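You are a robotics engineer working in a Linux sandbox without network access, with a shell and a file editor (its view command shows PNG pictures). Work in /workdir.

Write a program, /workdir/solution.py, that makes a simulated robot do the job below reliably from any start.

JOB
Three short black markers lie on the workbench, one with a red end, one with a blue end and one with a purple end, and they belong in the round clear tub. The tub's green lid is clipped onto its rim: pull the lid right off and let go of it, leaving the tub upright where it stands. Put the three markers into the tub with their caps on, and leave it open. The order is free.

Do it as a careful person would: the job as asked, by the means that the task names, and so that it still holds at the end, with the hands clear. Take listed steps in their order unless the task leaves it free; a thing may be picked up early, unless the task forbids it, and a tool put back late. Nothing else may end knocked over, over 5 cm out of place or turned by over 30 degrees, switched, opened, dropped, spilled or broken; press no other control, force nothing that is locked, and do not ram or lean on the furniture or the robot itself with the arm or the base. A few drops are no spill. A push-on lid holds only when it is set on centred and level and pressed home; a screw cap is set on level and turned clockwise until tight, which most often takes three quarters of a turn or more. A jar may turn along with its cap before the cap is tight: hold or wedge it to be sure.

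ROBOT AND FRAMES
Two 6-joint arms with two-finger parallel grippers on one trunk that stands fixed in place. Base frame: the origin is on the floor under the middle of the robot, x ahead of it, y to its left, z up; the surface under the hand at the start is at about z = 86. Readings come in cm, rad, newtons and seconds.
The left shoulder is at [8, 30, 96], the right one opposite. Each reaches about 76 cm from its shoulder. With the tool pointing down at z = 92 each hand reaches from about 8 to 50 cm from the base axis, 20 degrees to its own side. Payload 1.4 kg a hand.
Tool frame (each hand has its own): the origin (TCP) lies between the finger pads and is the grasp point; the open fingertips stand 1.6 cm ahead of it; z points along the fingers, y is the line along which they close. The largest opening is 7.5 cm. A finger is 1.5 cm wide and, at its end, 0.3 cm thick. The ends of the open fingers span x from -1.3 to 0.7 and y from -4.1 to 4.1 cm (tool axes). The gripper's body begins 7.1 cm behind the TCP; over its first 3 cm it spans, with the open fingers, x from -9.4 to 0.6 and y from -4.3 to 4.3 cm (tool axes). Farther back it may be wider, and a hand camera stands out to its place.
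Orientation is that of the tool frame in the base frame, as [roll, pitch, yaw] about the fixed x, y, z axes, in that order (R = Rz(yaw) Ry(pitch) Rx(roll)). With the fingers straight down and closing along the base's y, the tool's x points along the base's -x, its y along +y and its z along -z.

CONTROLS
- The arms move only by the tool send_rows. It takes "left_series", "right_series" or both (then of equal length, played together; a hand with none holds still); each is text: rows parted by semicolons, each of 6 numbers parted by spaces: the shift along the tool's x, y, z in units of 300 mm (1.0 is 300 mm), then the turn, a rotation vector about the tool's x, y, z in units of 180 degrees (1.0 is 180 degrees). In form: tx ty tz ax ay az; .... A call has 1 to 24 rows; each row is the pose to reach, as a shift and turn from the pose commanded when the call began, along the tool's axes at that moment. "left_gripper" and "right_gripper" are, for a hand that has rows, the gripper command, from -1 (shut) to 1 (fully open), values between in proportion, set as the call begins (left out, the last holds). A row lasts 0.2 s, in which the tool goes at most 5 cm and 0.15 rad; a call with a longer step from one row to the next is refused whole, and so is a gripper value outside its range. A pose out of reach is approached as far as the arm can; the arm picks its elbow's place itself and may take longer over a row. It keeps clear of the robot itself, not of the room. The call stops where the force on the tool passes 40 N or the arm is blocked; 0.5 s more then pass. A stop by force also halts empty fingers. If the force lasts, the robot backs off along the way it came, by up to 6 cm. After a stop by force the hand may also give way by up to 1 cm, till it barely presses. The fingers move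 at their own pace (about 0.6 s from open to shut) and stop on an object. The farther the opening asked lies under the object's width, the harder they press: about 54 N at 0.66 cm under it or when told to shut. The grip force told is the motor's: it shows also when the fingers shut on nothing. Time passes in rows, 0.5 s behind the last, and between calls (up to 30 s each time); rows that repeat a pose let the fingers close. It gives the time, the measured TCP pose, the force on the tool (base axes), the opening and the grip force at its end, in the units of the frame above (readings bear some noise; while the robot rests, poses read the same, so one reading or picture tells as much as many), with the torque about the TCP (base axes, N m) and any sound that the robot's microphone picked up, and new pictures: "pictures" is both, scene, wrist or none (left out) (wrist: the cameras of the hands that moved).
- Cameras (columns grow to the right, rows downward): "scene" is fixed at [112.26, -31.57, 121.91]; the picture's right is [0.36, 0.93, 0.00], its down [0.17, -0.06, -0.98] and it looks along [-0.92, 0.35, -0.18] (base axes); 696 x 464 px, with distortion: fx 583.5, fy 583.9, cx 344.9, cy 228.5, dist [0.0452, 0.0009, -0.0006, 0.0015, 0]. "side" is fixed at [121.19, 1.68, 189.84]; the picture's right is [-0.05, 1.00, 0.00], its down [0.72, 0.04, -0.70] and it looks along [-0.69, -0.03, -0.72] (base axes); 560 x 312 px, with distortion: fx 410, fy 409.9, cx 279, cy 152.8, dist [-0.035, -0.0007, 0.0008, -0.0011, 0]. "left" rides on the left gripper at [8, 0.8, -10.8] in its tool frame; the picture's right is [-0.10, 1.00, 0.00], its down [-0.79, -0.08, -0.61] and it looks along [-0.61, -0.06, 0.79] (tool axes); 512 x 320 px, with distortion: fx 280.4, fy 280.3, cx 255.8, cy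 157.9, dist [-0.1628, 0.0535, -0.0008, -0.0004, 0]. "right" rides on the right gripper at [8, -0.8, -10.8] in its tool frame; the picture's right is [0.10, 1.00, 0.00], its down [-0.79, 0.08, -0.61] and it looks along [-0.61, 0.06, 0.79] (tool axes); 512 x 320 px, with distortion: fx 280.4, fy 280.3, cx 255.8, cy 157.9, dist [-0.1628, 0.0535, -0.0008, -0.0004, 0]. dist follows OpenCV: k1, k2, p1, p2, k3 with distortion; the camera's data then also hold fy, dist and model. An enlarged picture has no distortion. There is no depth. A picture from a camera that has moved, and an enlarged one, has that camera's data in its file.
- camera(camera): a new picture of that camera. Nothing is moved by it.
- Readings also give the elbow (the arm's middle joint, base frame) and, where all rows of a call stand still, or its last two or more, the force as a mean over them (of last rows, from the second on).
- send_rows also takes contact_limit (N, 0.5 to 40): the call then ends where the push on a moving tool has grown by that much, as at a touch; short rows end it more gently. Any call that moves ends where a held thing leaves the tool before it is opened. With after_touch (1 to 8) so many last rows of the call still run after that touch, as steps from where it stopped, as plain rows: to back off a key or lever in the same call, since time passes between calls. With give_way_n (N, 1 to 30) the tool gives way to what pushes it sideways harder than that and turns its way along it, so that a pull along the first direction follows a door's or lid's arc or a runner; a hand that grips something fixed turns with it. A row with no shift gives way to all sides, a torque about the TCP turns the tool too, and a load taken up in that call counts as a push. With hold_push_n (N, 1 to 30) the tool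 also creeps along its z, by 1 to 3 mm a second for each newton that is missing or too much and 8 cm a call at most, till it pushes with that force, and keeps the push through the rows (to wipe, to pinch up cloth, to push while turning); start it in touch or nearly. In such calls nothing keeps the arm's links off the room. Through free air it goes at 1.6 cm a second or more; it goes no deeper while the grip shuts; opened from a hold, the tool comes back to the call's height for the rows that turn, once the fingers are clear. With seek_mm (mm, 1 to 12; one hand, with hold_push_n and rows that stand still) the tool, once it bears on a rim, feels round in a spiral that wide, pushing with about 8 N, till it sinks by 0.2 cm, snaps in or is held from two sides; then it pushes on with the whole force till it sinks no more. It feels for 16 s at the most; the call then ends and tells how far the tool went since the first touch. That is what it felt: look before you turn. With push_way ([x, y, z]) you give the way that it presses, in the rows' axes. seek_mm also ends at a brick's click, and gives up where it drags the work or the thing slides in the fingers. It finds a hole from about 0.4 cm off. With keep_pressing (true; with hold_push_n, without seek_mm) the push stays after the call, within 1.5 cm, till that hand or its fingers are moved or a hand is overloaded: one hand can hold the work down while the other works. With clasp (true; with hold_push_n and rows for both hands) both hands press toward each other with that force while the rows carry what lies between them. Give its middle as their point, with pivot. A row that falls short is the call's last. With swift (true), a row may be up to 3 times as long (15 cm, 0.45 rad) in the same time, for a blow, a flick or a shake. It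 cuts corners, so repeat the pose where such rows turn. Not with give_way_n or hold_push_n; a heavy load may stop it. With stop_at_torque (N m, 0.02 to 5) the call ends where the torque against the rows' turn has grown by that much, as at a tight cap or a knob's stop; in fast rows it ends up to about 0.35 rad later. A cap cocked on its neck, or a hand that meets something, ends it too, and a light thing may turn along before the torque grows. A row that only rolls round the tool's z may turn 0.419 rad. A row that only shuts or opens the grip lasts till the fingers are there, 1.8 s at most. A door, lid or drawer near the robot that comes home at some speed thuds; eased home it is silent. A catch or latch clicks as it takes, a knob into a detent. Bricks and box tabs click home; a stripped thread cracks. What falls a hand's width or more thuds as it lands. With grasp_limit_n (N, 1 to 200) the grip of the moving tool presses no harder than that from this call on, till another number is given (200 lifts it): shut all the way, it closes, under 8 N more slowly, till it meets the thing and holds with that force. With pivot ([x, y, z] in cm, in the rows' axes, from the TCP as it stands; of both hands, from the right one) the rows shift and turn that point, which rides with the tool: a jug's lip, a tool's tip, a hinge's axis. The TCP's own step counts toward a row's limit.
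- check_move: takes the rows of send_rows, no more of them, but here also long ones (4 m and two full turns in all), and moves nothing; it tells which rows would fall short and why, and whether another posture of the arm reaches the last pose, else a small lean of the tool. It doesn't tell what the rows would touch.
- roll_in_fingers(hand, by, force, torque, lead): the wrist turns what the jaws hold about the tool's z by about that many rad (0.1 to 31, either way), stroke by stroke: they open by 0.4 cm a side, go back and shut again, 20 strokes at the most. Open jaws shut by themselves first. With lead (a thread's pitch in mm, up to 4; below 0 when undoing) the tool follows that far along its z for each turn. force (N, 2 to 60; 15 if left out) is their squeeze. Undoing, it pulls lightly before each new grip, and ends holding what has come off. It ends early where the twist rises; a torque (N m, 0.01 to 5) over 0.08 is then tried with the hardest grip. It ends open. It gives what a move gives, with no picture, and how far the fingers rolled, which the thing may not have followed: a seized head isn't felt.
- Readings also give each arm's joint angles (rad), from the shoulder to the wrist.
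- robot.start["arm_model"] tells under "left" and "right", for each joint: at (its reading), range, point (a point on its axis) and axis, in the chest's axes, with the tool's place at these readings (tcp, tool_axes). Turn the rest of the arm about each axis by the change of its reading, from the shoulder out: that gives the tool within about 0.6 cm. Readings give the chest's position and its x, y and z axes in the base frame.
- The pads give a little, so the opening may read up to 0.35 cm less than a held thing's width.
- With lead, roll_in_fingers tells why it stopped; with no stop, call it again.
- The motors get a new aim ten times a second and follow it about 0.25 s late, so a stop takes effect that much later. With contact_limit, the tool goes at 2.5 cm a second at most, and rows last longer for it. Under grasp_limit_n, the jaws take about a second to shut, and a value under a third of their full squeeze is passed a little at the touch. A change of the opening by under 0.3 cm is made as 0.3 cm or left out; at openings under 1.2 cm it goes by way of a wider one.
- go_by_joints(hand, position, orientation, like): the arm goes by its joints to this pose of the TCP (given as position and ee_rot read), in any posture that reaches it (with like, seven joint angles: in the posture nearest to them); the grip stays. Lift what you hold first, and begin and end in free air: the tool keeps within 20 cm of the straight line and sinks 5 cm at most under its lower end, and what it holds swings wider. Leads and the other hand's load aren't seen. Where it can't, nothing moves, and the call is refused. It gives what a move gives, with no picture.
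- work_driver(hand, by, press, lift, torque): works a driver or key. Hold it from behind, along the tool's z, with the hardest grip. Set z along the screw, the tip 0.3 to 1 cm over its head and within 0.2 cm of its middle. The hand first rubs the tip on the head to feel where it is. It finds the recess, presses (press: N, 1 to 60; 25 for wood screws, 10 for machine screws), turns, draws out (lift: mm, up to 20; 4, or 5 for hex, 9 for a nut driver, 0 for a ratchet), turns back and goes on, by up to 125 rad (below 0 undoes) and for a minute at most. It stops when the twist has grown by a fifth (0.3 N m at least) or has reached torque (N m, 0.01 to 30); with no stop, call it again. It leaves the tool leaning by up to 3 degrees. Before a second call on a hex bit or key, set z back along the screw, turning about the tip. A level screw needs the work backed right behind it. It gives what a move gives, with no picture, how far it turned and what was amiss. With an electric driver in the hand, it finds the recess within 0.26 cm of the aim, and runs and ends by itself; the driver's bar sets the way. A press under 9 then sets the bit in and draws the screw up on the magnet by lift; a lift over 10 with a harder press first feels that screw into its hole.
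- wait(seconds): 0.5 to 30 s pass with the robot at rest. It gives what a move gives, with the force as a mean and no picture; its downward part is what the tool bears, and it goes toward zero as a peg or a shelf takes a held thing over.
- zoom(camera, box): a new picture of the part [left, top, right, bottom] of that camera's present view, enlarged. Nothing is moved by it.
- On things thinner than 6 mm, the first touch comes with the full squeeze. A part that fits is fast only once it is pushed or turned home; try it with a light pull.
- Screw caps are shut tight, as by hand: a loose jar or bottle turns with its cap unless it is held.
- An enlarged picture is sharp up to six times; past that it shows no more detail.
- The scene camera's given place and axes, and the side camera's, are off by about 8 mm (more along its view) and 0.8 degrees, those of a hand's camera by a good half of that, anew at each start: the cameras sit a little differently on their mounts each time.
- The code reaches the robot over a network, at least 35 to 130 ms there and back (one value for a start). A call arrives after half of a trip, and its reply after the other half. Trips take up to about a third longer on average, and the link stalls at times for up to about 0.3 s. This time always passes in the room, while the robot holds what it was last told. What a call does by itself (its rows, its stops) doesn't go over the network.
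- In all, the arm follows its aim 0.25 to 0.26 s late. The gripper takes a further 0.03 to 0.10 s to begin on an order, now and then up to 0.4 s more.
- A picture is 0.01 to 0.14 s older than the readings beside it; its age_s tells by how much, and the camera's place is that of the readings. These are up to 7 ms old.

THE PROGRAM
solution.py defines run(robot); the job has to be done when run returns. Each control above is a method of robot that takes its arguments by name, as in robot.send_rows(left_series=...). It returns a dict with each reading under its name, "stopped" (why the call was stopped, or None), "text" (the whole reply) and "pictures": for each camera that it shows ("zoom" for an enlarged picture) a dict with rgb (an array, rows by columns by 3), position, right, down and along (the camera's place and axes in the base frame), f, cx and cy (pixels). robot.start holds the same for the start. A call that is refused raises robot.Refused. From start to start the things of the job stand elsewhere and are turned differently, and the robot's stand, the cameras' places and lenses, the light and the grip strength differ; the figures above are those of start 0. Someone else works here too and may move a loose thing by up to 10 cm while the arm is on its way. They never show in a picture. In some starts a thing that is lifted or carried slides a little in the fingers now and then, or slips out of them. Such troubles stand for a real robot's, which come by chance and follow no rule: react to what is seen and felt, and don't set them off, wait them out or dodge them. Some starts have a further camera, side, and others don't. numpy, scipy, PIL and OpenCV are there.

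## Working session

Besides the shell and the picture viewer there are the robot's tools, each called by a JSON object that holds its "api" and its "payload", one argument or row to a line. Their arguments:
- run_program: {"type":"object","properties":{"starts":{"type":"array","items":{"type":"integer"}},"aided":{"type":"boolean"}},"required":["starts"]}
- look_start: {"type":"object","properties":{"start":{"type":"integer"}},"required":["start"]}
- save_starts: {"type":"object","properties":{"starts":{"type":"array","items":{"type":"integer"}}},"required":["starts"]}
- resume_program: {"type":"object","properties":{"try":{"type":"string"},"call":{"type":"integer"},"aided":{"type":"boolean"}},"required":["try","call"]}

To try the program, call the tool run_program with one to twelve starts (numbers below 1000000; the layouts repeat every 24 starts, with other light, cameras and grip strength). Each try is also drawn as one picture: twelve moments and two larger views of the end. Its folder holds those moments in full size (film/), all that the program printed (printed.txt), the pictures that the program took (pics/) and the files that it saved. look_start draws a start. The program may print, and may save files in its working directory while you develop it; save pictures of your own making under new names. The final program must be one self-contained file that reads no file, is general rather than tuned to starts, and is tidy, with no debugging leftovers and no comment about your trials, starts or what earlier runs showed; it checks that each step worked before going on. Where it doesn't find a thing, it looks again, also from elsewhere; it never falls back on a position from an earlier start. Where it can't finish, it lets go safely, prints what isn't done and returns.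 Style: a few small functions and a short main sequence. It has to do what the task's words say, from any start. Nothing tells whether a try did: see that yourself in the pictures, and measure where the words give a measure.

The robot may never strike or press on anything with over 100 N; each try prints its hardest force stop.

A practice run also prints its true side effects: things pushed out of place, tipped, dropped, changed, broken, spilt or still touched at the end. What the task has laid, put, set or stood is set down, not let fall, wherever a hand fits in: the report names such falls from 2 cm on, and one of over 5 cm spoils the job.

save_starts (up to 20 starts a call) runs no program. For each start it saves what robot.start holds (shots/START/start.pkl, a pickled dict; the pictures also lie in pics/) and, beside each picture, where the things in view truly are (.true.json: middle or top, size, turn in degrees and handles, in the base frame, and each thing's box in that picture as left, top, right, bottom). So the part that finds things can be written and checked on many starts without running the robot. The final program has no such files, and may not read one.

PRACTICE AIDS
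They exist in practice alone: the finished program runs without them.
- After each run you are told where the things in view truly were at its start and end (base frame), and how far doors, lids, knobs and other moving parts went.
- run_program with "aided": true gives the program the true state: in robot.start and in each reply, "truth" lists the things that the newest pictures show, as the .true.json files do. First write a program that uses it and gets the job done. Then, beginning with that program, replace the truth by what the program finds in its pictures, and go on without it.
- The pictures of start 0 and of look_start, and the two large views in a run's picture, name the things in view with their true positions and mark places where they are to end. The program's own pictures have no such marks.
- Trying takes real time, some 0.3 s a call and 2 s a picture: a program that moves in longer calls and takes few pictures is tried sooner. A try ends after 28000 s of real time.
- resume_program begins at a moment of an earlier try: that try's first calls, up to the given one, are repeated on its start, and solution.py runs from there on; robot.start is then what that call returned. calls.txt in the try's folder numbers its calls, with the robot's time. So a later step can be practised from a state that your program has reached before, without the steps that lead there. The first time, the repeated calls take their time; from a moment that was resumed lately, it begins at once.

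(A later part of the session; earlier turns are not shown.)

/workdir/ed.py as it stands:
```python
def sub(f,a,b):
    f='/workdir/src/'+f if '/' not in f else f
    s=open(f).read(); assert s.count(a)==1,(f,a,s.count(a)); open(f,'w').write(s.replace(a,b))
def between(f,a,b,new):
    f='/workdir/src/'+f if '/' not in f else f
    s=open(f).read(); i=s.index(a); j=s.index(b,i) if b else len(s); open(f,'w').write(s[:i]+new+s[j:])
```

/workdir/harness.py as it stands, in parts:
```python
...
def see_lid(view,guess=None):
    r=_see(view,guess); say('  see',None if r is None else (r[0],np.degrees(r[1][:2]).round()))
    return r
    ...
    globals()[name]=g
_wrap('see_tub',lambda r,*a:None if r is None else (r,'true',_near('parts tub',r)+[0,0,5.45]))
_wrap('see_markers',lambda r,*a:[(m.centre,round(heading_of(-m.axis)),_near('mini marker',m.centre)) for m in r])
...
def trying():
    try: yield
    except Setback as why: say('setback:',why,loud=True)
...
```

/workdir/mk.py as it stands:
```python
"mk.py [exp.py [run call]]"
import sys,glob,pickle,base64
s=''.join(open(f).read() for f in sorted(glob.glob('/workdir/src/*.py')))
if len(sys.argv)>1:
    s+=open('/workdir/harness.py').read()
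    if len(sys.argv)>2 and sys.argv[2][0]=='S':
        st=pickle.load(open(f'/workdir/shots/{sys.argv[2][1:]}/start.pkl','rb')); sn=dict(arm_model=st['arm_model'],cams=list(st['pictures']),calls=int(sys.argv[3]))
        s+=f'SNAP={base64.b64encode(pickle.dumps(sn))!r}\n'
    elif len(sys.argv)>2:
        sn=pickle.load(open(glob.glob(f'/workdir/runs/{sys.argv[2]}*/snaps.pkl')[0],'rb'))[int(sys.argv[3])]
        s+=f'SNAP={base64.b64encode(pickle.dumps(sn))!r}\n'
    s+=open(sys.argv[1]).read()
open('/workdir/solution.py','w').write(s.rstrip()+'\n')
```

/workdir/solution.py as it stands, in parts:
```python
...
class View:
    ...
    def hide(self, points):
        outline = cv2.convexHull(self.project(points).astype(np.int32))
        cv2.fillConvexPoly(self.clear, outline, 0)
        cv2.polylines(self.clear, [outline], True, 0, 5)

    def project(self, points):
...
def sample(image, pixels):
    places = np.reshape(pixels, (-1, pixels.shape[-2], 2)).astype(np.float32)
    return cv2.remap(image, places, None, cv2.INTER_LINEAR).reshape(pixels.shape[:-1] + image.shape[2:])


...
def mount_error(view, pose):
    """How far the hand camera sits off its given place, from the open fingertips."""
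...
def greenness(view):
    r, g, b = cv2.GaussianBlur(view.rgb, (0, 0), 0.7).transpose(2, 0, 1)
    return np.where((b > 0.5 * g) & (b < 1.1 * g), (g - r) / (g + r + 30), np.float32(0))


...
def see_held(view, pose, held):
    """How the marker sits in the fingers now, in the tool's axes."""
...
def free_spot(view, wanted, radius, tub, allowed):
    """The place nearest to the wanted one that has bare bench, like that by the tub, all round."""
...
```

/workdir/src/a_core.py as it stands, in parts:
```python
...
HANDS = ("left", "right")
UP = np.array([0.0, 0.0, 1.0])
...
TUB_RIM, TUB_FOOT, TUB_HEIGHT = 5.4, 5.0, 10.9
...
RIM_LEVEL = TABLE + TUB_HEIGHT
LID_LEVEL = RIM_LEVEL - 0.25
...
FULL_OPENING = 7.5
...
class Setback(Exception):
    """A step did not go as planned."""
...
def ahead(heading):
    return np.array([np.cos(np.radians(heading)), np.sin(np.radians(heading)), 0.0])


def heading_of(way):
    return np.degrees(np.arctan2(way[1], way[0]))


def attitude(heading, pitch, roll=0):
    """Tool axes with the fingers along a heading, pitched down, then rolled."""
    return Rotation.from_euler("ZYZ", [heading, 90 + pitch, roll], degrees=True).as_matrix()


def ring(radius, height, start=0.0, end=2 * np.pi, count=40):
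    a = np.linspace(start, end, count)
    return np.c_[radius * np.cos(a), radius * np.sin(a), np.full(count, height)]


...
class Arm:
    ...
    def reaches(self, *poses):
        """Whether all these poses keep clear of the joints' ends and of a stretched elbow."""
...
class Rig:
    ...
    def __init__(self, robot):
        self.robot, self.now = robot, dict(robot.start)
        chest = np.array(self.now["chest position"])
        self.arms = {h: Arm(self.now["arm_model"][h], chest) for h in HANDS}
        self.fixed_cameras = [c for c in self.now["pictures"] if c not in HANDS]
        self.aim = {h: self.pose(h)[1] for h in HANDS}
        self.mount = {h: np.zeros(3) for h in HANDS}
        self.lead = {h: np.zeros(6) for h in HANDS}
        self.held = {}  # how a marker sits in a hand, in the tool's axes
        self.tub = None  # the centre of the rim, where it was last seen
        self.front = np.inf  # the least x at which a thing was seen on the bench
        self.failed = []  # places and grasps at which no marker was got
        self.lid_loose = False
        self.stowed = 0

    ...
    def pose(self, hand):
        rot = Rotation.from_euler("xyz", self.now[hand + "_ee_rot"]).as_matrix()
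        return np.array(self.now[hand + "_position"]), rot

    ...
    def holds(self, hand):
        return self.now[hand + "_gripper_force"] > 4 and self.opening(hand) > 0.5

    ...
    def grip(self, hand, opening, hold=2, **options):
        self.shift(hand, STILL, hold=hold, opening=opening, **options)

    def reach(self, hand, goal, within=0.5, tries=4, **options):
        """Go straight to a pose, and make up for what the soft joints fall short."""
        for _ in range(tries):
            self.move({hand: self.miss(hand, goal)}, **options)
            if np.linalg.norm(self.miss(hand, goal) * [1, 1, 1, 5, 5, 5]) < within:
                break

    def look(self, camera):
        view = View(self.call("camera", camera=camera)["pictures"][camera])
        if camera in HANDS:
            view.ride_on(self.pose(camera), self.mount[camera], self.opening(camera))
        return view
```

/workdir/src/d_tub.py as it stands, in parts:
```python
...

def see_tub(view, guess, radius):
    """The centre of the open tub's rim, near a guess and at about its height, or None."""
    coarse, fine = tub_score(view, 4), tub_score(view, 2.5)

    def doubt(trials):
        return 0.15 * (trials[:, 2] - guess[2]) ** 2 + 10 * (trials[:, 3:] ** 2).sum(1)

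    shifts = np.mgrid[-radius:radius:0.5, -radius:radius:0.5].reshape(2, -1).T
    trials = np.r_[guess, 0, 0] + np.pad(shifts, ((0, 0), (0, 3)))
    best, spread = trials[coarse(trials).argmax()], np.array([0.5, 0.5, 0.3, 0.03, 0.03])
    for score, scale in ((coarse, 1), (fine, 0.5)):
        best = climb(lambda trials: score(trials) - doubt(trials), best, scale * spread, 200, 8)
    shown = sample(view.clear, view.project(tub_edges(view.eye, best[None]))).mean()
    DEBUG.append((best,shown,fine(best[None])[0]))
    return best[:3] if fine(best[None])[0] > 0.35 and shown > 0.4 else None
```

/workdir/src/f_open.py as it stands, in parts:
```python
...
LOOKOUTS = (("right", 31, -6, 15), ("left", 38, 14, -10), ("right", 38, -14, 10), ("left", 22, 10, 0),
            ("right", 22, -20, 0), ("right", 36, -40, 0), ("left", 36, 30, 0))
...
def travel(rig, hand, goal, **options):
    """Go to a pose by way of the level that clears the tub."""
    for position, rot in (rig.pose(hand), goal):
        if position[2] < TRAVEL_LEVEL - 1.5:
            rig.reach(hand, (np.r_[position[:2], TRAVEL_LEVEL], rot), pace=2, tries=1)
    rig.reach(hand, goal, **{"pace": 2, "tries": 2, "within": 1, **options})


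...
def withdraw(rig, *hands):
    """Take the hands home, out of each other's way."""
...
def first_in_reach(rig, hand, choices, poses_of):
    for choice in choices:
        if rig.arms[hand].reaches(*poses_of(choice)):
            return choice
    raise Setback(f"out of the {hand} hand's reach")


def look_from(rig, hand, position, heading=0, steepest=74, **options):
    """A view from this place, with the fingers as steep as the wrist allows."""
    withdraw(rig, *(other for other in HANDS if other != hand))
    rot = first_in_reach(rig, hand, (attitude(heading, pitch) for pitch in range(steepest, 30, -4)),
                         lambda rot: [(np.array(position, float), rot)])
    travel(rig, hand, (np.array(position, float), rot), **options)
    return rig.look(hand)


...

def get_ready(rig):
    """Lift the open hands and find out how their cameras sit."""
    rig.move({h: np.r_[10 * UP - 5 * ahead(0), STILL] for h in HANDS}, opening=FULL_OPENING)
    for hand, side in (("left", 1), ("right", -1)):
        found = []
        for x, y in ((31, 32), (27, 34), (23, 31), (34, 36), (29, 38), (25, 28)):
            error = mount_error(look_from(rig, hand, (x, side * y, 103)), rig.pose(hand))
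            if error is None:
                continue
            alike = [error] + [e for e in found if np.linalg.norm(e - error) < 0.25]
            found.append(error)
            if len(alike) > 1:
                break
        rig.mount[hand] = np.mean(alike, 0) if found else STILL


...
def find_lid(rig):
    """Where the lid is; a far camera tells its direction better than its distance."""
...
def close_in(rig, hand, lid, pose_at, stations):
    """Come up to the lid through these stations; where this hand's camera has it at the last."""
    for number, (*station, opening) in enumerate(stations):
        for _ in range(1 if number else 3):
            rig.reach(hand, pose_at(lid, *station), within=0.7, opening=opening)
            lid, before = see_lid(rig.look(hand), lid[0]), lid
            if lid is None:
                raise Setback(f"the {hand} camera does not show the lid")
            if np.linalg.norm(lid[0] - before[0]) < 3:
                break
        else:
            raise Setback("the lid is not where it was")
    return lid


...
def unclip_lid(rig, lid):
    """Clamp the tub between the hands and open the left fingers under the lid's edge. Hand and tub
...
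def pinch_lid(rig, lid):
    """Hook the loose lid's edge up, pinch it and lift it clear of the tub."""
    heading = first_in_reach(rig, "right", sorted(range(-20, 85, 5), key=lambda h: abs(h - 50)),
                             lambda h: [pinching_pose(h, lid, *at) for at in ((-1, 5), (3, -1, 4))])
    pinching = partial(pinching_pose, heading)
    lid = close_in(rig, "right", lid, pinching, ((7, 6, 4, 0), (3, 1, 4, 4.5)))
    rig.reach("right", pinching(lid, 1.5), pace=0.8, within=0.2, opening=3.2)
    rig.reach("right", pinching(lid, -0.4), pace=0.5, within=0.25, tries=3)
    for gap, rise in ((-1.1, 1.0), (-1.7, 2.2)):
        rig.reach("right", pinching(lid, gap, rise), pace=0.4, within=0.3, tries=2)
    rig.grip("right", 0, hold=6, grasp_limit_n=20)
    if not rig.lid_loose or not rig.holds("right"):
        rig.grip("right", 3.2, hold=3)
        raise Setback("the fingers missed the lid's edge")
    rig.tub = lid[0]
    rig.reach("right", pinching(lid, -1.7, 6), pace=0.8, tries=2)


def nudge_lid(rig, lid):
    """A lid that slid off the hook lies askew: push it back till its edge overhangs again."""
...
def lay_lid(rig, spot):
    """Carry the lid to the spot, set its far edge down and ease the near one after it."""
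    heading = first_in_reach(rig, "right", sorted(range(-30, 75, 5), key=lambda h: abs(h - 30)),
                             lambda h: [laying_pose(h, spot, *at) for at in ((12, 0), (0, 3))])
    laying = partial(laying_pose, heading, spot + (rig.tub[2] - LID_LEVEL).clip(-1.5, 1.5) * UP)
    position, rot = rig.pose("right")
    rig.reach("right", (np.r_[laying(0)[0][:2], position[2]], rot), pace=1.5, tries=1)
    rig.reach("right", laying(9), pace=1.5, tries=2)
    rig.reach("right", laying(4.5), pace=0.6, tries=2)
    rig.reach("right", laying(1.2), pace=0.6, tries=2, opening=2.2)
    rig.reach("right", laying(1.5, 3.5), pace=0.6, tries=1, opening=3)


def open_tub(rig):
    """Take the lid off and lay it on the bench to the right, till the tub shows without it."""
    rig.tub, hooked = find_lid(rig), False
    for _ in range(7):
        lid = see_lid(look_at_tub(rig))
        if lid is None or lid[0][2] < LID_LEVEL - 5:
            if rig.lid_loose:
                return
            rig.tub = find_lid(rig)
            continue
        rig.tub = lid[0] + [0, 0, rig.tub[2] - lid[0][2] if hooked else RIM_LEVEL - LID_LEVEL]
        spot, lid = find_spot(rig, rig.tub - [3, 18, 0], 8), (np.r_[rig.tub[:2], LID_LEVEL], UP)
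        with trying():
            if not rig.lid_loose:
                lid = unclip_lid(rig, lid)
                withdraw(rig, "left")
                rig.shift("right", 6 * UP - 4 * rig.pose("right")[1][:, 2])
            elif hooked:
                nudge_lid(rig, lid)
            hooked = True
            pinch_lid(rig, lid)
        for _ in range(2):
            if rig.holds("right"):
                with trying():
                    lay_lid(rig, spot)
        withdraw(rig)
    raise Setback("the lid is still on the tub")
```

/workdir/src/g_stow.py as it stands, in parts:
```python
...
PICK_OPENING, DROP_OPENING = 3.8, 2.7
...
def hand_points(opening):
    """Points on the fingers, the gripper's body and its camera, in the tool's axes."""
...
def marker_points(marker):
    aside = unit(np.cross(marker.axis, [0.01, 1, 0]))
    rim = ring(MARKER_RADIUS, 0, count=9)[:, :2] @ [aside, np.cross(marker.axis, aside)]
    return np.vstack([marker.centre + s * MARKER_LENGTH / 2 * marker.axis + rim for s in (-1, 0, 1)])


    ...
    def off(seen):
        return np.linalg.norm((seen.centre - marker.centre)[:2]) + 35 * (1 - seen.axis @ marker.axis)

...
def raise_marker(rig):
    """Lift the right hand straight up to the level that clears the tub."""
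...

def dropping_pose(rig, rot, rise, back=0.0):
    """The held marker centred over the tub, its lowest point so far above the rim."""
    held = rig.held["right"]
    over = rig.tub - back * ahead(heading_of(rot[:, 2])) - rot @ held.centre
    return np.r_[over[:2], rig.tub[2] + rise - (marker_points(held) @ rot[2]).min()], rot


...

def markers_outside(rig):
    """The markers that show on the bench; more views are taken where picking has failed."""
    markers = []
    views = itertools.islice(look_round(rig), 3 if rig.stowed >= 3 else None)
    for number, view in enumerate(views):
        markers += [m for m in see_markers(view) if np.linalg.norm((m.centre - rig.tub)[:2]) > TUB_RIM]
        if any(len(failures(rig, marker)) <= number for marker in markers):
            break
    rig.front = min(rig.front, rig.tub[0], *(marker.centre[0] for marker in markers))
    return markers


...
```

```bash
cd /workdir && python - <<'E'
from ed import *
sub('d_tub.py','''    DEBUG.append((best,shown,fine(best[None])[0]))
    return best[:3] if fine(best[None])[0] > 0.35 and shown > 0.4 else None''','''    return best[:3] if shown > least and fine(best[None])[0] > 0.26 + 0.22 * least else None''')
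sub('d_tub.py','''def see_tub(view, guess, radius):
    """The centre of the open tub's rim, near a guess and at about its height, or None."""''','''def see_tub(view, guess, radius, least):
    """The centre of the open tub's rim, near a guess and at about its height, or None.
    At least that share of its edges has to be in view."""''')
f='f_open.py'
between(f,'def look_from(','def get_ready','''def steeply(position, heading=0, steepest=74):
    """Poses at this place, from the steepest fingers on."""
    return [(np.array(position, float), attitude(heading, pitch)) for pitch in range(steepest, 30, -4)]


def look_from(rig, hand, poses, opening=0):
    """A view from the first of these poses that the hand reaches."""
    withdraw(rig, *(other for other in HANDS if other != hand))
    goal = first_in_reach(rig, hand, poses, lambda pose: [pose])
    travel(rig, hand, goal, opening=None if rig.holds(hand) else opening)
    return rig.look(hand)


def look_round(rig):
    """Views of the bench from one place after another."""
    for hand, x, y, heading in LOOKOUTS:
        yield look_from(rig, hand, steeply((x, y, 107), heading, 66))


def look_at_tub(rig, place):
    """A view that has all of a tub at this place in it; flatter fingers have to keep farther off."""
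    heading = heading_of(place - rig.arms["right"].points[0])
    above = np.r_[place[:2], RIM_LEVEL + 10]
    return look_from(rig, "right", [(above - (47 - pitch / 2) * ahead(heading), attitude(heading, pitch))
                                    for pitch in range(70, 30, -3)])


def find_spot(rig, wanted, radius, allowed=True):
    view = look_from(rig, "right", steeply((30, min(wanted[1], -8), 104)))
    return free_spot(view, wanted, radius, rig.tub, allowed)


''')
sub(f,'''            error = mount_error(look_from(rig, hand, (x, side * y, 103)), rig.pose(hand))
''','''            view = look_from(rig, hand, steeply((x, side * y, 103)), FULL_OPENING)
            error = mount_error(view, rig.pose(hand))
''')
sub(f,'''    rig.tub = lid[0]
''','')
sub(f,'''            raise Setback("the lid is not where it was")
    return lid''','''            raise Setback("the lid is not where it was")
    rig.lid_level = lid[0][2]
    return lid''')
sub(f,'(rig.tub[2] - LID_LEVEL).clip(-1.5, 1.5) * UP','np.clip(rig.lid_level - LID_LEVEL, -1.5, 1.5) * UP')
between(f,'def open_tub(',None,'''def lid_on_tub(rig):
    """The lid's centre while it is on the tub, or None once the rim shows without it."""
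    view = look_at_tub(rig, rig.tub)
    lid = see_lid(view)
    if lid and lid[0][2] > LID_LEVEL - 5:
        return lid[0]
    covered = np.mean(sample(greenness(view), view.project(rig.tub + ring(3, 0))) > 0.05) > 0.5
    return rig.tub if covered and lid is None else None


def open_tub(rig):
    """Take the lid off and lay it on the bench to the right, till the tub shows without it."""
    rig.tub, hooked = find_lid(rig), False
    for _ in range(7):
        centre = lid_on_tub(rig)
        if centre is None:
            if rig.lid_loose:
                return
            rig.tub = find_lid(rig)
            continue
        rig.tub = np.r_[centre[:2], rig.tub[2] if hooked else centre[2] + RIM_LEVEL - LID_LEVEL]
        spot, lid = find_spot(rig, rig.tub - [3, 18, 0], 8), (np.r_[centre[:2], LID_LEVEL], UP)
        with trying():
            if not rig.lid_loose:
                lid = unclip_lid(rig, lid)
                withdraw(rig, "left")
                rig.shift("right", 6 * UP - 4 * rig.pose("right")[1][:, 2])
            elif hooked:
                nudge_lid(rig, lid)
            hooked = True
            pinch_lid(rig, lid)
        for _ in range(2):
            if rig.holds("right"):
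                with trying():
                    lay_lid(rig, spot)
        withdraw(rig)
    raise Setback("the lid is still on the tub")


''')
sub('a_core.py','''        self.tub = None  # the centre of the rim, where it was last seen
''','''        self.tub = None  # the centre of the rim, where it was last seen
        self.lid_level = LID_LEVEL  # as the last close look had it
''')
f='g_stow.py'
between(f,'def dropping_pose(','def markers_outside','''def note_held(rig, view):
    """See how the right hand's marker sits now, and leave it out of the view."""
    position, rot = rig.pose("right")
    rig.held["right"] = see_held(view, (position, rot), rig.held["right"])
    view.hide(position + marker_points(rig.held["right"]) @ rot.T)


def find_tub(rig):
    """Bring the tub's place up to date; where it has moved, a second look has to bear that out."""
    for shift in ((0, 0, 0), (0, -8, 0), (0, 8, 0), (-8, 0, 0), (8, 0, 0)):
        place = rig.tub + shift
        for _ in range(2):
            view = look_at_tub(rig, place)
            if rig.holds("right"):
                note_held(rig, view)
            seen = see_tub(view, place, 13, 0.65)
            if seen is None:
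                break
            before, place = place, np.r_[seen[:2], place[2]]
            if np.linalg.norm(place - before) < 4:
                rig.tub = place
                return
    raise Setback("the open tub was not found")


def dropping_pose(rig, rim, rot, rise, back=0.0):
    """The held marker centred over the rim, its lowest point so far above it."""
    held = rig.held["right"]
    over = rim - back * ahead(heading_of(rot[:, 2])) - rot @ held.centre
    return np.r_[over[:2], rim[2] + rise - (marker_points(held) @ rot[2]).min()], rot


def put_in(rig):
    """Lower the right hand's marker into the tub as far as the fingers fit, and let go."""
    raise_marker(rig)
    find_tub(rig)
    heading = heading_of(rig.tub - rig.arms["right"].points[0])
    rot = first_in_reach(rig, "right", (attitude(heading, pitch) for pitch in range(66, 30, -3)),
                         lambda rot: [dropping_pose(rig, rig.tub, rot, *at) for at in ((4, 1), (-4, -1))])
    rig.reach("right", dropping_pose(rig, rig.tub, rot, 2.5, 3), pace=1.2, within=0.6)
    view = rig.look("right")
    note_held(rig, view)
    rim = see_tub(view, rig.tub, 2.5, 0.3)
    rim = rig.tub if rim is None else rim
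    dropping = partial(dropping_pose, rig, rim, rot)
    rig.reach("right", dropping(1.2), pace=0.6, within=0.2)
    points = dropping(0)[0] - rim + hand_points(DROP_OPENING) @ rot.T
    depth = points[np.hypot(points[:, 0], points[:, 1]) > TUB_RIM - 1.4, 2].min()
    try:
        for share in (0.5, 1):
            rig.reach("right", dropping(-share * depth), pace=0.5, within=0.3, tries=2)
        rig.grip("right", DROP_OPENING, hold=5)
    finally:
        rig.stowed += not rig.holds("right")
        rig.reach("right", dropping(4), pace=0.8, tries=1)


''')
E
python mk.py x8.py; python -m pyflakes solution.py 2>/dev/null | head; sed -i "s/_wrap('see_tub',lambda r,\*a:None/_wrap('see_tub',lambda r,*a:None/" harness.py
```

```text
(no output)
```

{"api": "run_program", "payload": {
  "starts": [14,3,1,12,16,17],
  "aided": true
}}

```text
start 14: the program ran to its end; ended at 406 s after 236 calls; force stops 0; side effects: none; picture: runs/036_start14/film.png
truly, at the start (base frame, cm): parts tub middle [52.6, -14.7, 91.5], turned 86.0 degrees; mini marker middle [47.3, 5.0, 86.9], turned -90.0 degrees; mini marker middle [53.3, 11.0, 86.9], turned -90.0 degrees; mini marker middle [47.3, 18.0, 86.9], turned -90.0 degrees; marker cap middle [44.3, 18.0, 86.9], turned -90.0 degrees; parts tub lid middle [52.6, -14.7, 96.7], turned 86.0 degrees; marker cap middle [50.3, 11.0, 86.9], turned -90.0 degrees; marker cap middle [44.3, 5.0, 86.9], turned -90.0 degrees; thick printed peg middle [65.5, -24.5, 87.5], turned -90.0 degrees; printed hook middle [68.1, -31.6, 86.4], turned -140.0 degrees; printed peg middle [67.0, -19.5, 87.5], turned -90.0 degrees; model wheel middle [69.7, 23.3, 86.3], turned -84.0 degrees; model kit runner middle [71.0, 26.0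, 86.3], turned -84.0 degrees; model gear middle [72.5, 29.2, 86.3], turned -84.0 degrees; index card middle [68.5, 8.5, 86.1], turned -87.0 degrees; printed test cube middle [76.0, -33.5, 87.0], turned -75.0 degrees
truly, at the end (base frame, cm): parts tub middle [53.5, -14.0, 91.5], turned 88.0 degrees; mini marker middle [53.2, -12.7, 87.3], turned -63.0 degrees; mini marker middle [54.5, -15.0, 87.2], turned 124.0 degrees; mini marker middle [52.9, -12.5, 88.9], turned 124.0 degrees; parts tub lid middle [45.0, -33.7, 86.5], turned 70.0 degrees; marker cap middle [50.5, -14.2, 89.1], turned 124.0 degrees; marker cap middle [52.1, -16.7, 87.2], turned 124.0 degrees; marker cap middle [50.6, -13.9, 87.3], turned -64.0 degrees; thick printed peg middle [65.5, -24.5, 87.5], turned -90.0 degrees; printed hook middle [68.1, -31.6, 86.4], turned -140.0 degrees; printed peg middle [67.0, -19.5, 87.5], turned -90.0 degrees; model wheel middle [69.7, 23.3, 86.3], turned -84.0 degrees; model kit runner middle [71.0, 26.0, 86.3], turned -84.0 degrees; model gear middle [72.5, 29.2, 86.3], turned -84.0 degrees; bent steel tab middle [72.2, 42.0, 88.7], turned to 40.0 degrees (shut -20.0, open 70.0)
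truly, parts that move: bent steel tab turns from -20 (shut) to 70 (open) degrees: 40 at the start, 40 to 40 on the way, 40 at the end; bench scale tare button slides from 0 (shut) to 2 (open) mm: -0 at the start, -0 to -0 on the way, -0 at the end
235: done

start 3: the program ran to its end; ended at 353 s after 252 calls; force stops 0; side effects: none; picture: runs/036_start3/film.png
truly, at the start (base frame, cm): parts tub middle [59.6, -9.5, 91.5], turned -7.0 degrees; mini marker middle [52.3, 0.0, 86.9], turned -90.0 degrees; mini marker middle [58.3, 6.0, 86.9], turned -90.0 degrees; mini marker middle [52.3, 13.0, 86.9], turned -90.0 degrees; marker cap middle [49.3, 13.0, 86.9], turned -90.0 degrees; marker cap middle [55.3, 6.0, 86.9], turned -90.0 degrees; parts tub lid middle [59.6, -9.5, 96.7], turned -7.0 degrees; thick printed peg middle [70.5, -29.5, 87.5], turned -90.0 degrees; marker cap middle [49.3, 0.0, 86.9], turned -90.0 degrees; printed peg middle [72.0, -24.5, 87.5], turned -90.0 degrees; printed hook middle [73.1, -36.6, 86.4], turned -140.0 degrees; model kit runner middle [76.0, 21.0, 86.3], turned -84.0 degrees; model wheel middle [74.7, 18.3, 86.3], turned -84.0 degrees; model gear middle [77.5, 24.2, 86.3], turned -84.0 degrees; index card middle [73.0, -11.5, 86.1], turned -94.0 degrees; printed roller middle [77.8, 41.4, 89.5], turned -90.0 degrees
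truly, at the end (base frame, cm): parts tub middle [60.5, -8.9, 91.5], turned -5.0 degrees; mini marker middle [52.3, 0.0, 86.9], turned -90.0 degrees; mini marker middle [58.3, 6.0, 86.9], turned -90.0 degrees; mini marker middle [52.3, 13.0, 86.9], turned -90.0 degrees; parts tub lid middle [50.0, -38.2, 86.5], turned -34.0 degrees; marker cap middle [49.3, 13.0, 86.9], turned -90.0 degrees; marker cap middle [55.3, 6.0, 86.9], turned -90.0 degrees; marker cap middle [49.3, 0.0, 86.9], turned -90.0 degrees; thick printed peg middle [70.5, -29.5, 87.5], turned -90.0 degrees; printed peg middle [72.0, -24.5, 87.5], turned -90.0 degrees
truly, parts that move: bent steel tab turns from -20 (shut) to 70 (open) degrees: 40 at the start, 40 to 40 on the way, 40 at the end; slotted bracket slides from -5 (shut) to 5 (open) mm: 0 at the start, 0 to 0 on the way, 0 at the end; big socket screw turns from 0 (shut) to 200 (open) degrees: 0 at the start, 0 to 0 on the way, 0 at the end
80: setback: the left camera does not show the lid
96: setback: the open tub was not found
106: setback: the open tub was not found
116: setback: the open tub was not found
126: setback: the open tub was not found
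137: setback: the open tub was not found
149: setback: the open tub was not found
159: setback: the open tub was not found
170: setback: the open tub was not found
180: setback: the open tub was not found
191: setback: the open tub was not found
201: setback: the open tub was not found
211: setback: the open tub was not found
221: setback: the open tub was not found
231: setback: the open tub was not found
241: setback: the open tub was not found
251: setback: the open tub was not found
251: not finished only 0 of the three markers were put into the tub

start 1: the program ran to its end; ended at 336 s after 202 calls; force stops 0; side effects: none; picture: runs/036_start1/film.png
truly, at the start (base frame, cm): parts tub middle [49.6, -17.3, 91.5], turned 46.0 degrees; mini marker middle [42.3, 0.0, 86.9], turned -90.0 degrees; mini marker middle [48.3, 6.0, 86.9], turned -90.0 degrees; mini marker middle [42.3, 13.0, 86.9], turned -90.0 degrees; marker cap middle [39.3, 13.0, 86.9], turned -90.0 degrees; parts tub lid middle [49.6, -17.3, 96.7], turned 46.0 degrees; thick printed peg middle [60.5, -29.5, 87.5], turned -90.0 degrees; printed peg middle [62.0, -24.5, 87.5], turned -90.0 degrees; printed hook middle [63.1, -36.6, 86.4], turned -140.0 degrees; marker cap middle [45.3, 6.0, 86.9], turned -90.0 degrees; model gear middle [67.5, 24.2, 86.3], turned -84.0 degrees; model kit runner middle [66.0, 21.0, 86.3], turned -84.0 degrees; bent steel tab middle [67.2, 37.0, 88.7], turned to 40.0 degrees (shut -20.0, open 70.0); model wheel middle [64.7, 18.3, 86.3], turned -84.0 degrees; index card middle [63.0, -11.5, 86.1], turned -94.0 degrees; marker cap middle [39.3, 0.0, 86.9], turned -90.0 degrees
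truly, at the end (base frame, cm): parts tub middle [51.0, -15.8, 91.5], turned 34.0 degrees; mini marker middle [51.3, -14.4, 87.3], turned -87.0 degrees; mini marker middle [51.4, -17.2, 87.2], turned -84.0 degrees; mini marker middle [51.1, -15.8, 88.2], turned 110.0 degrees; parts tub lid middle [43.4, -34.2, 86.5], turned 11.0 degrees; marker cap middle [48.5, -17.5, 87.2], turned -86.0 degrees; marker cap middle [48.1, -16.0, 88.1], turned 110.0 degrees; marker cap middle [48.3, -14.6, 87.3], turned -87.0 degrees; thick printed peg middle [60.5, -29.5, 87.5], turned -90.0 degrees; printed peg middle [62.0, -24.5, 87.5], turned -90.0 degrees; printed hook middle [63.1, -36.6, 86.4], turned -140.0 degrees; split pin middle [66.0, 41.4, 89.6], turned -90.0 degrees; bent steel tab middle [67.2, 37.0, 88.7], turned to 40.0 degrees (shut -20.0, open 70.0); model kit runner middle [66.0, 21.0, 86.3], turned -84.0 degrees; model gear middle [67.5, 24.2, 86.3], turned -84.0 degrees; printed roller middle [67.8, 41.4, 89.5], turned -90.0 degrees
truly, parts that move: bent steel tab turns from -20 (shut) to 70 (open) degrees: 40 at the start, 40 to 40 on the way, 40 at the end; bench scale tare button slides from 0 (shut) to 2 (open) mm: -0 at the start, -0 to -0 on the way, -0 at the end; slotted bracket slides from -5 (shut) to 5 (open) mm: 0 at the start, 0 to 0 on the way, 0 at the end
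200: done

start 12: the program ran to its end; ended at 305 s after 182 calls; force stops 0; side effects: none; picture: runs/036_start12/film.png
truly, at the start (base frame, cm): parts tub middle [46.9, -22.7, 91.5], turned -31.0 degrees; mini marker middle [47.3, -5.0, 86.9], turned -90.0 degrees; mini marker middle [53.3, 1.0, 86.9], turned -90.0 degrees; mini marker middle [47.3, 8.0, 86.9], turned -90.0 degrees; parts tub lid middle [46.9, -22.7, 96.7], turned -31.0 degrees; marker cap middle [44.3, 8.0, 86.9], turned -90.0 degrees; marker cap middle [44.3, -5.0, 86.9], turned -90.0 degrees; marker cap middle [50.3, 1.0, 86.9], turned -90.0 degrees; bent steel tab middle [72.2, 32.0, 88.7], turned to 40.0 degrees (shut -20.0, open 70.0); printed roller middle [72.8, 36.4, 89.5], turned -90.0 degrees; model gear middle [72.5, 19.2, 86.3], turned -84.0 degrees; model kit runner middle [71.0, 16.0, 86.3], turned -84.0 degrees; model wheel middle [69.7, 13.3, 86.3], turned -84.0 degrees; thick printed peg middle [65.5, -34.5, 87.5], turned -90.0 degrees; small socket screw middle [72.8, 42.2, 88.7], turned to 0.0 degrees (shut 0.0, open 200.0); printed peg middle [67.0, -29.5, 87.5], turned -90.0 degrees
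truly, at the end (base frame, cm): parts tub middle [47.5, -22.0, 91.5], turned -35.0 degrees; mini marker middle [47.4, -20.6, 87.2], turned -71.0 degrees; mini marker middle [47.4, -22.1, 88.2], turned -69.0 degrees; mini marker middle [48.4, -23.2, 87.2], turned -68.0 degrees; marker cap middle [44.6, -23.1, 88.0], turned -69.0 degrees; marker cap middle [45.7, -24.3, 87.2], turned -69.0 degrees; parts tub lid middle [43.9, -41.5, 86.5], turned -62.0 degrees; marker cap middle [44.6, -21.5, 87.2], turned -71.0 degrees; thick printed peg middle [65.5, -34.5, 87.5], turned -90.0 degrees; printed peg middle [67.0, -29.5, 87.5], turned -90.0 degrees; printed hook middle [68.1, -41.6, 86.4], turned -140.0 degrees; bent steel tab middle [72.2, 32.0, 88.7], turned to 40.0 degrees (shut -20.0, open 70.0); index card middle [68.0, -16.5, 86.1], turned -94.0 degrees; printed roller middle [72.8, 36.4, 89.5], turned -90.0 degrees
truly, parts that move: bent steel tab turns from -20 (shut) to 70 (open) degrees: 40 at the start, 40 to 40 on the way, 40 at the end; small socket screw turns from 0 (shut) to 200 (open) degrees: 0 at the start, 0 to 0 on the way, 0 at the end; slotted bracket slides from -5 (shut) to 5 (open) mm: 0 at the start, 0 to 0 on the way, 0 at the end; bench scale tare button slides from 0 (shut) to 2 (open) mm: -0 at the start, -0 to -0 on the way, -0 at the end
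181: done

start 16: the program ran to its end; ended at 329 s after 183 calls; force stops 0; side effects: none; picture: runs/036_start16/film.png
truly, at the start (base frame, cm): parts tub middle [54.4, -15.3, 91.5], turned -6.0 degrees; mini marker middle [52.3, -5.0, 86.9], turned -90.0 degrees; mini marker middle [58.3, 1.0, 86.9], turned -90.0 degrees; mini marker middle [52.3, 8.0, 86.9], turned -90.0 degrees; parts tub lid middle [54.4, -15.3, 96.7], turned -6.0 degrees; marker cap middle [49.3, 8.0, 86.9], turned -90.0 degrees; marker cap middle [49.3, -5.0, 86.9], turned -90.0 degrees; thick printed peg middle [70.5, -34.5, 87.5], turned -90.0 degrees; printed peg middle [72.0, -29.5, 87.5], turned -90.0 degrees; marker cap middle [55.3, 1.0, 86.9], turned -90.0 degrees; printed hook middle [73.1, -41.6, 86.4], turned -140.0 degrees; index card middle [73.0, -16.5, 86.1], turned -94.0 degrees; model gear middle [77.5, 19.2, 86.3], turned -84.0 degrees; model kit runner middle [76.0, 16.0, 86.3], turned -84.0 degrees; model wheel middle [74.7, 13.3, 86.3], turned -84.0 degrees; printed hook middle [80.1, -32.9, 86.4], turned -65.0 degrees
truly, at the end (base frame, cm): parts tub middle [55.0, -14.1, 91.5], turned -12.0 degrees; mini marker middle [54.9, -13.7, 88.7], turned -62.0 degrees; mini marker middle [55.7, -14.3, 87.2], turned -62.0 degrees; mini marker middle [54.7, -12.8, 87.2], turned 118.0 degrees; parts tub lid middle [47.1, -41.6, 86.5], turned -32.0 degrees; marker cap middle [52.2, -15.1, 88.7], turned -62.0 degrees; marker cap middle [53.1, -15.7, 87.2], turned -62.0 degrees; marker cap middle [52.1, -14.2, 87.2], turned 118.0 degrees; thick printed peg middle [70.5, -34.5, 87.5], turned -90.0 degrees; printed peg middle [72.0, -29.5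, 87.5], turned -90.0 degrees
truly, parts that move: bench scale tare button slides from 0 (shut) to 2 (open) mm: -0 at the start, -0 to -0 on the way, -0 at the end; bent steel tab turns from -20 (shut) to 70 (open) degrees: 40 at the start, 40 to 40 on the way, 40 at the end
67: setback: stopped in row 3 (right hand): the held thing left the tool
182: done

start 17: the program ran to its end; ended at 346 s after 208 calls; force stops 0; side effects: none; picture: runs/036_start17/film.png
truly, at the start (base frame, cm): parts tub middle [54.0, -22.3, 91.5], turned 69.0 degrees; mini marker middle [47.3, 0.0, 86.9], turned -90.0 degrees; mini marker middle [53.3, 6.0, 86.9], turned -90.0 degrees; mini marker middle [47.3, 13.0, 86.9], turned -90.0 degrees; marker cap middle [44.3, 13.0, 86.9], turned -90.0 degrees; marker cap middle [50.3, 6.0, 86.9], turned -90.0 degrees; parts tub lid middle [54.0, -22.3, 96.7], turned 69.0 degrees; marker cap middle [44.3, 0.0, 86.9], turned -90.0 degrees; model kit runner middle [71.0, 21.0, 86.3], turned -84.0 degrees; model gear middle [72.5, 24.2, 86.3], turned -84.0 degrees; model wheel middle [69.7, 18.3, 86.3], turned -84.0 degrees; printed roller middle [72.8, 41.4, 89.5], turned -90.0 degrees; thick printed peg middle [65.5, -29.5, 87.5], turned -90.0 degrees; printed peg middle [67.0, -24.5, 87.5], turned -90.0 degrees; slotted bracket middle [73.2, 49.5, 88.2], slid to 0.0 (shut -0.5, open 0.5); index card middle [68.5, 3.5, 86.1], turned -87.0 degrees
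truly, at the end (base frame, cm): parts tub middle [54.4, -20.9, 91.5], turned 73.0 degrees; mini marker middle [55.0, -22.1, 87.2], turned -75.0 degrees; mini marker middle [54.2, -19.4, 87.2], turned 111.0 degrees; mini marker middle [55.2, -20.5, 88.2], turned -71.0 degrees; parts tub lid middle [46.4, -48.4, 86.5], turned 48.0 degrees; marker cap middle [52.3, -21.5, 88.4], turned -71.0 degrees; marker cap middle [52.2, -22.8, 87.2], turned -75.0 degrees; marker cap middle [51.4, -20.4, 87.2], turned 111.0 degrees; thick printed peg middle [65.5, -29.5, 87.5], turned -90.0 degrees; printed peg middle [67.0, -24.5, 87.5], turned -90.0 degrees; printed hook middle [68.1, -36.6, 86.4], turned -140.0 degrees; bent steel tab middle [72.2, 37.0, 88.7], turned to 40.0 degrees (shut -20.0, open 70.0); model kit runner middle [71.0, 21.0, 86.3], turned -84.0 degrees; model wheel middle [69.7, 18.3, 86.3], turned -84.0 degrees; model gear middle [72.5, 24.2, 86.3], turned -84.0 degrees; printed roller middle [72.8, 41.4, 89.5], turned -90.0 degrees
truly, parts that move: slotted bracket slides from -5 (shut) to 5 (open) mm: 0 at the start, 0 to 0 on the way, 0 at the end; bent steel tab turns from -20 (shut) to 70 (open) degrees: 40 at the start, 40 to 40 on the way, 40 at the end; bench scale tare button slides from 0 (shut) to 2 (open) mm: -0 at the start, -0 to -0 on the way, -0 at the end
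206: done
```

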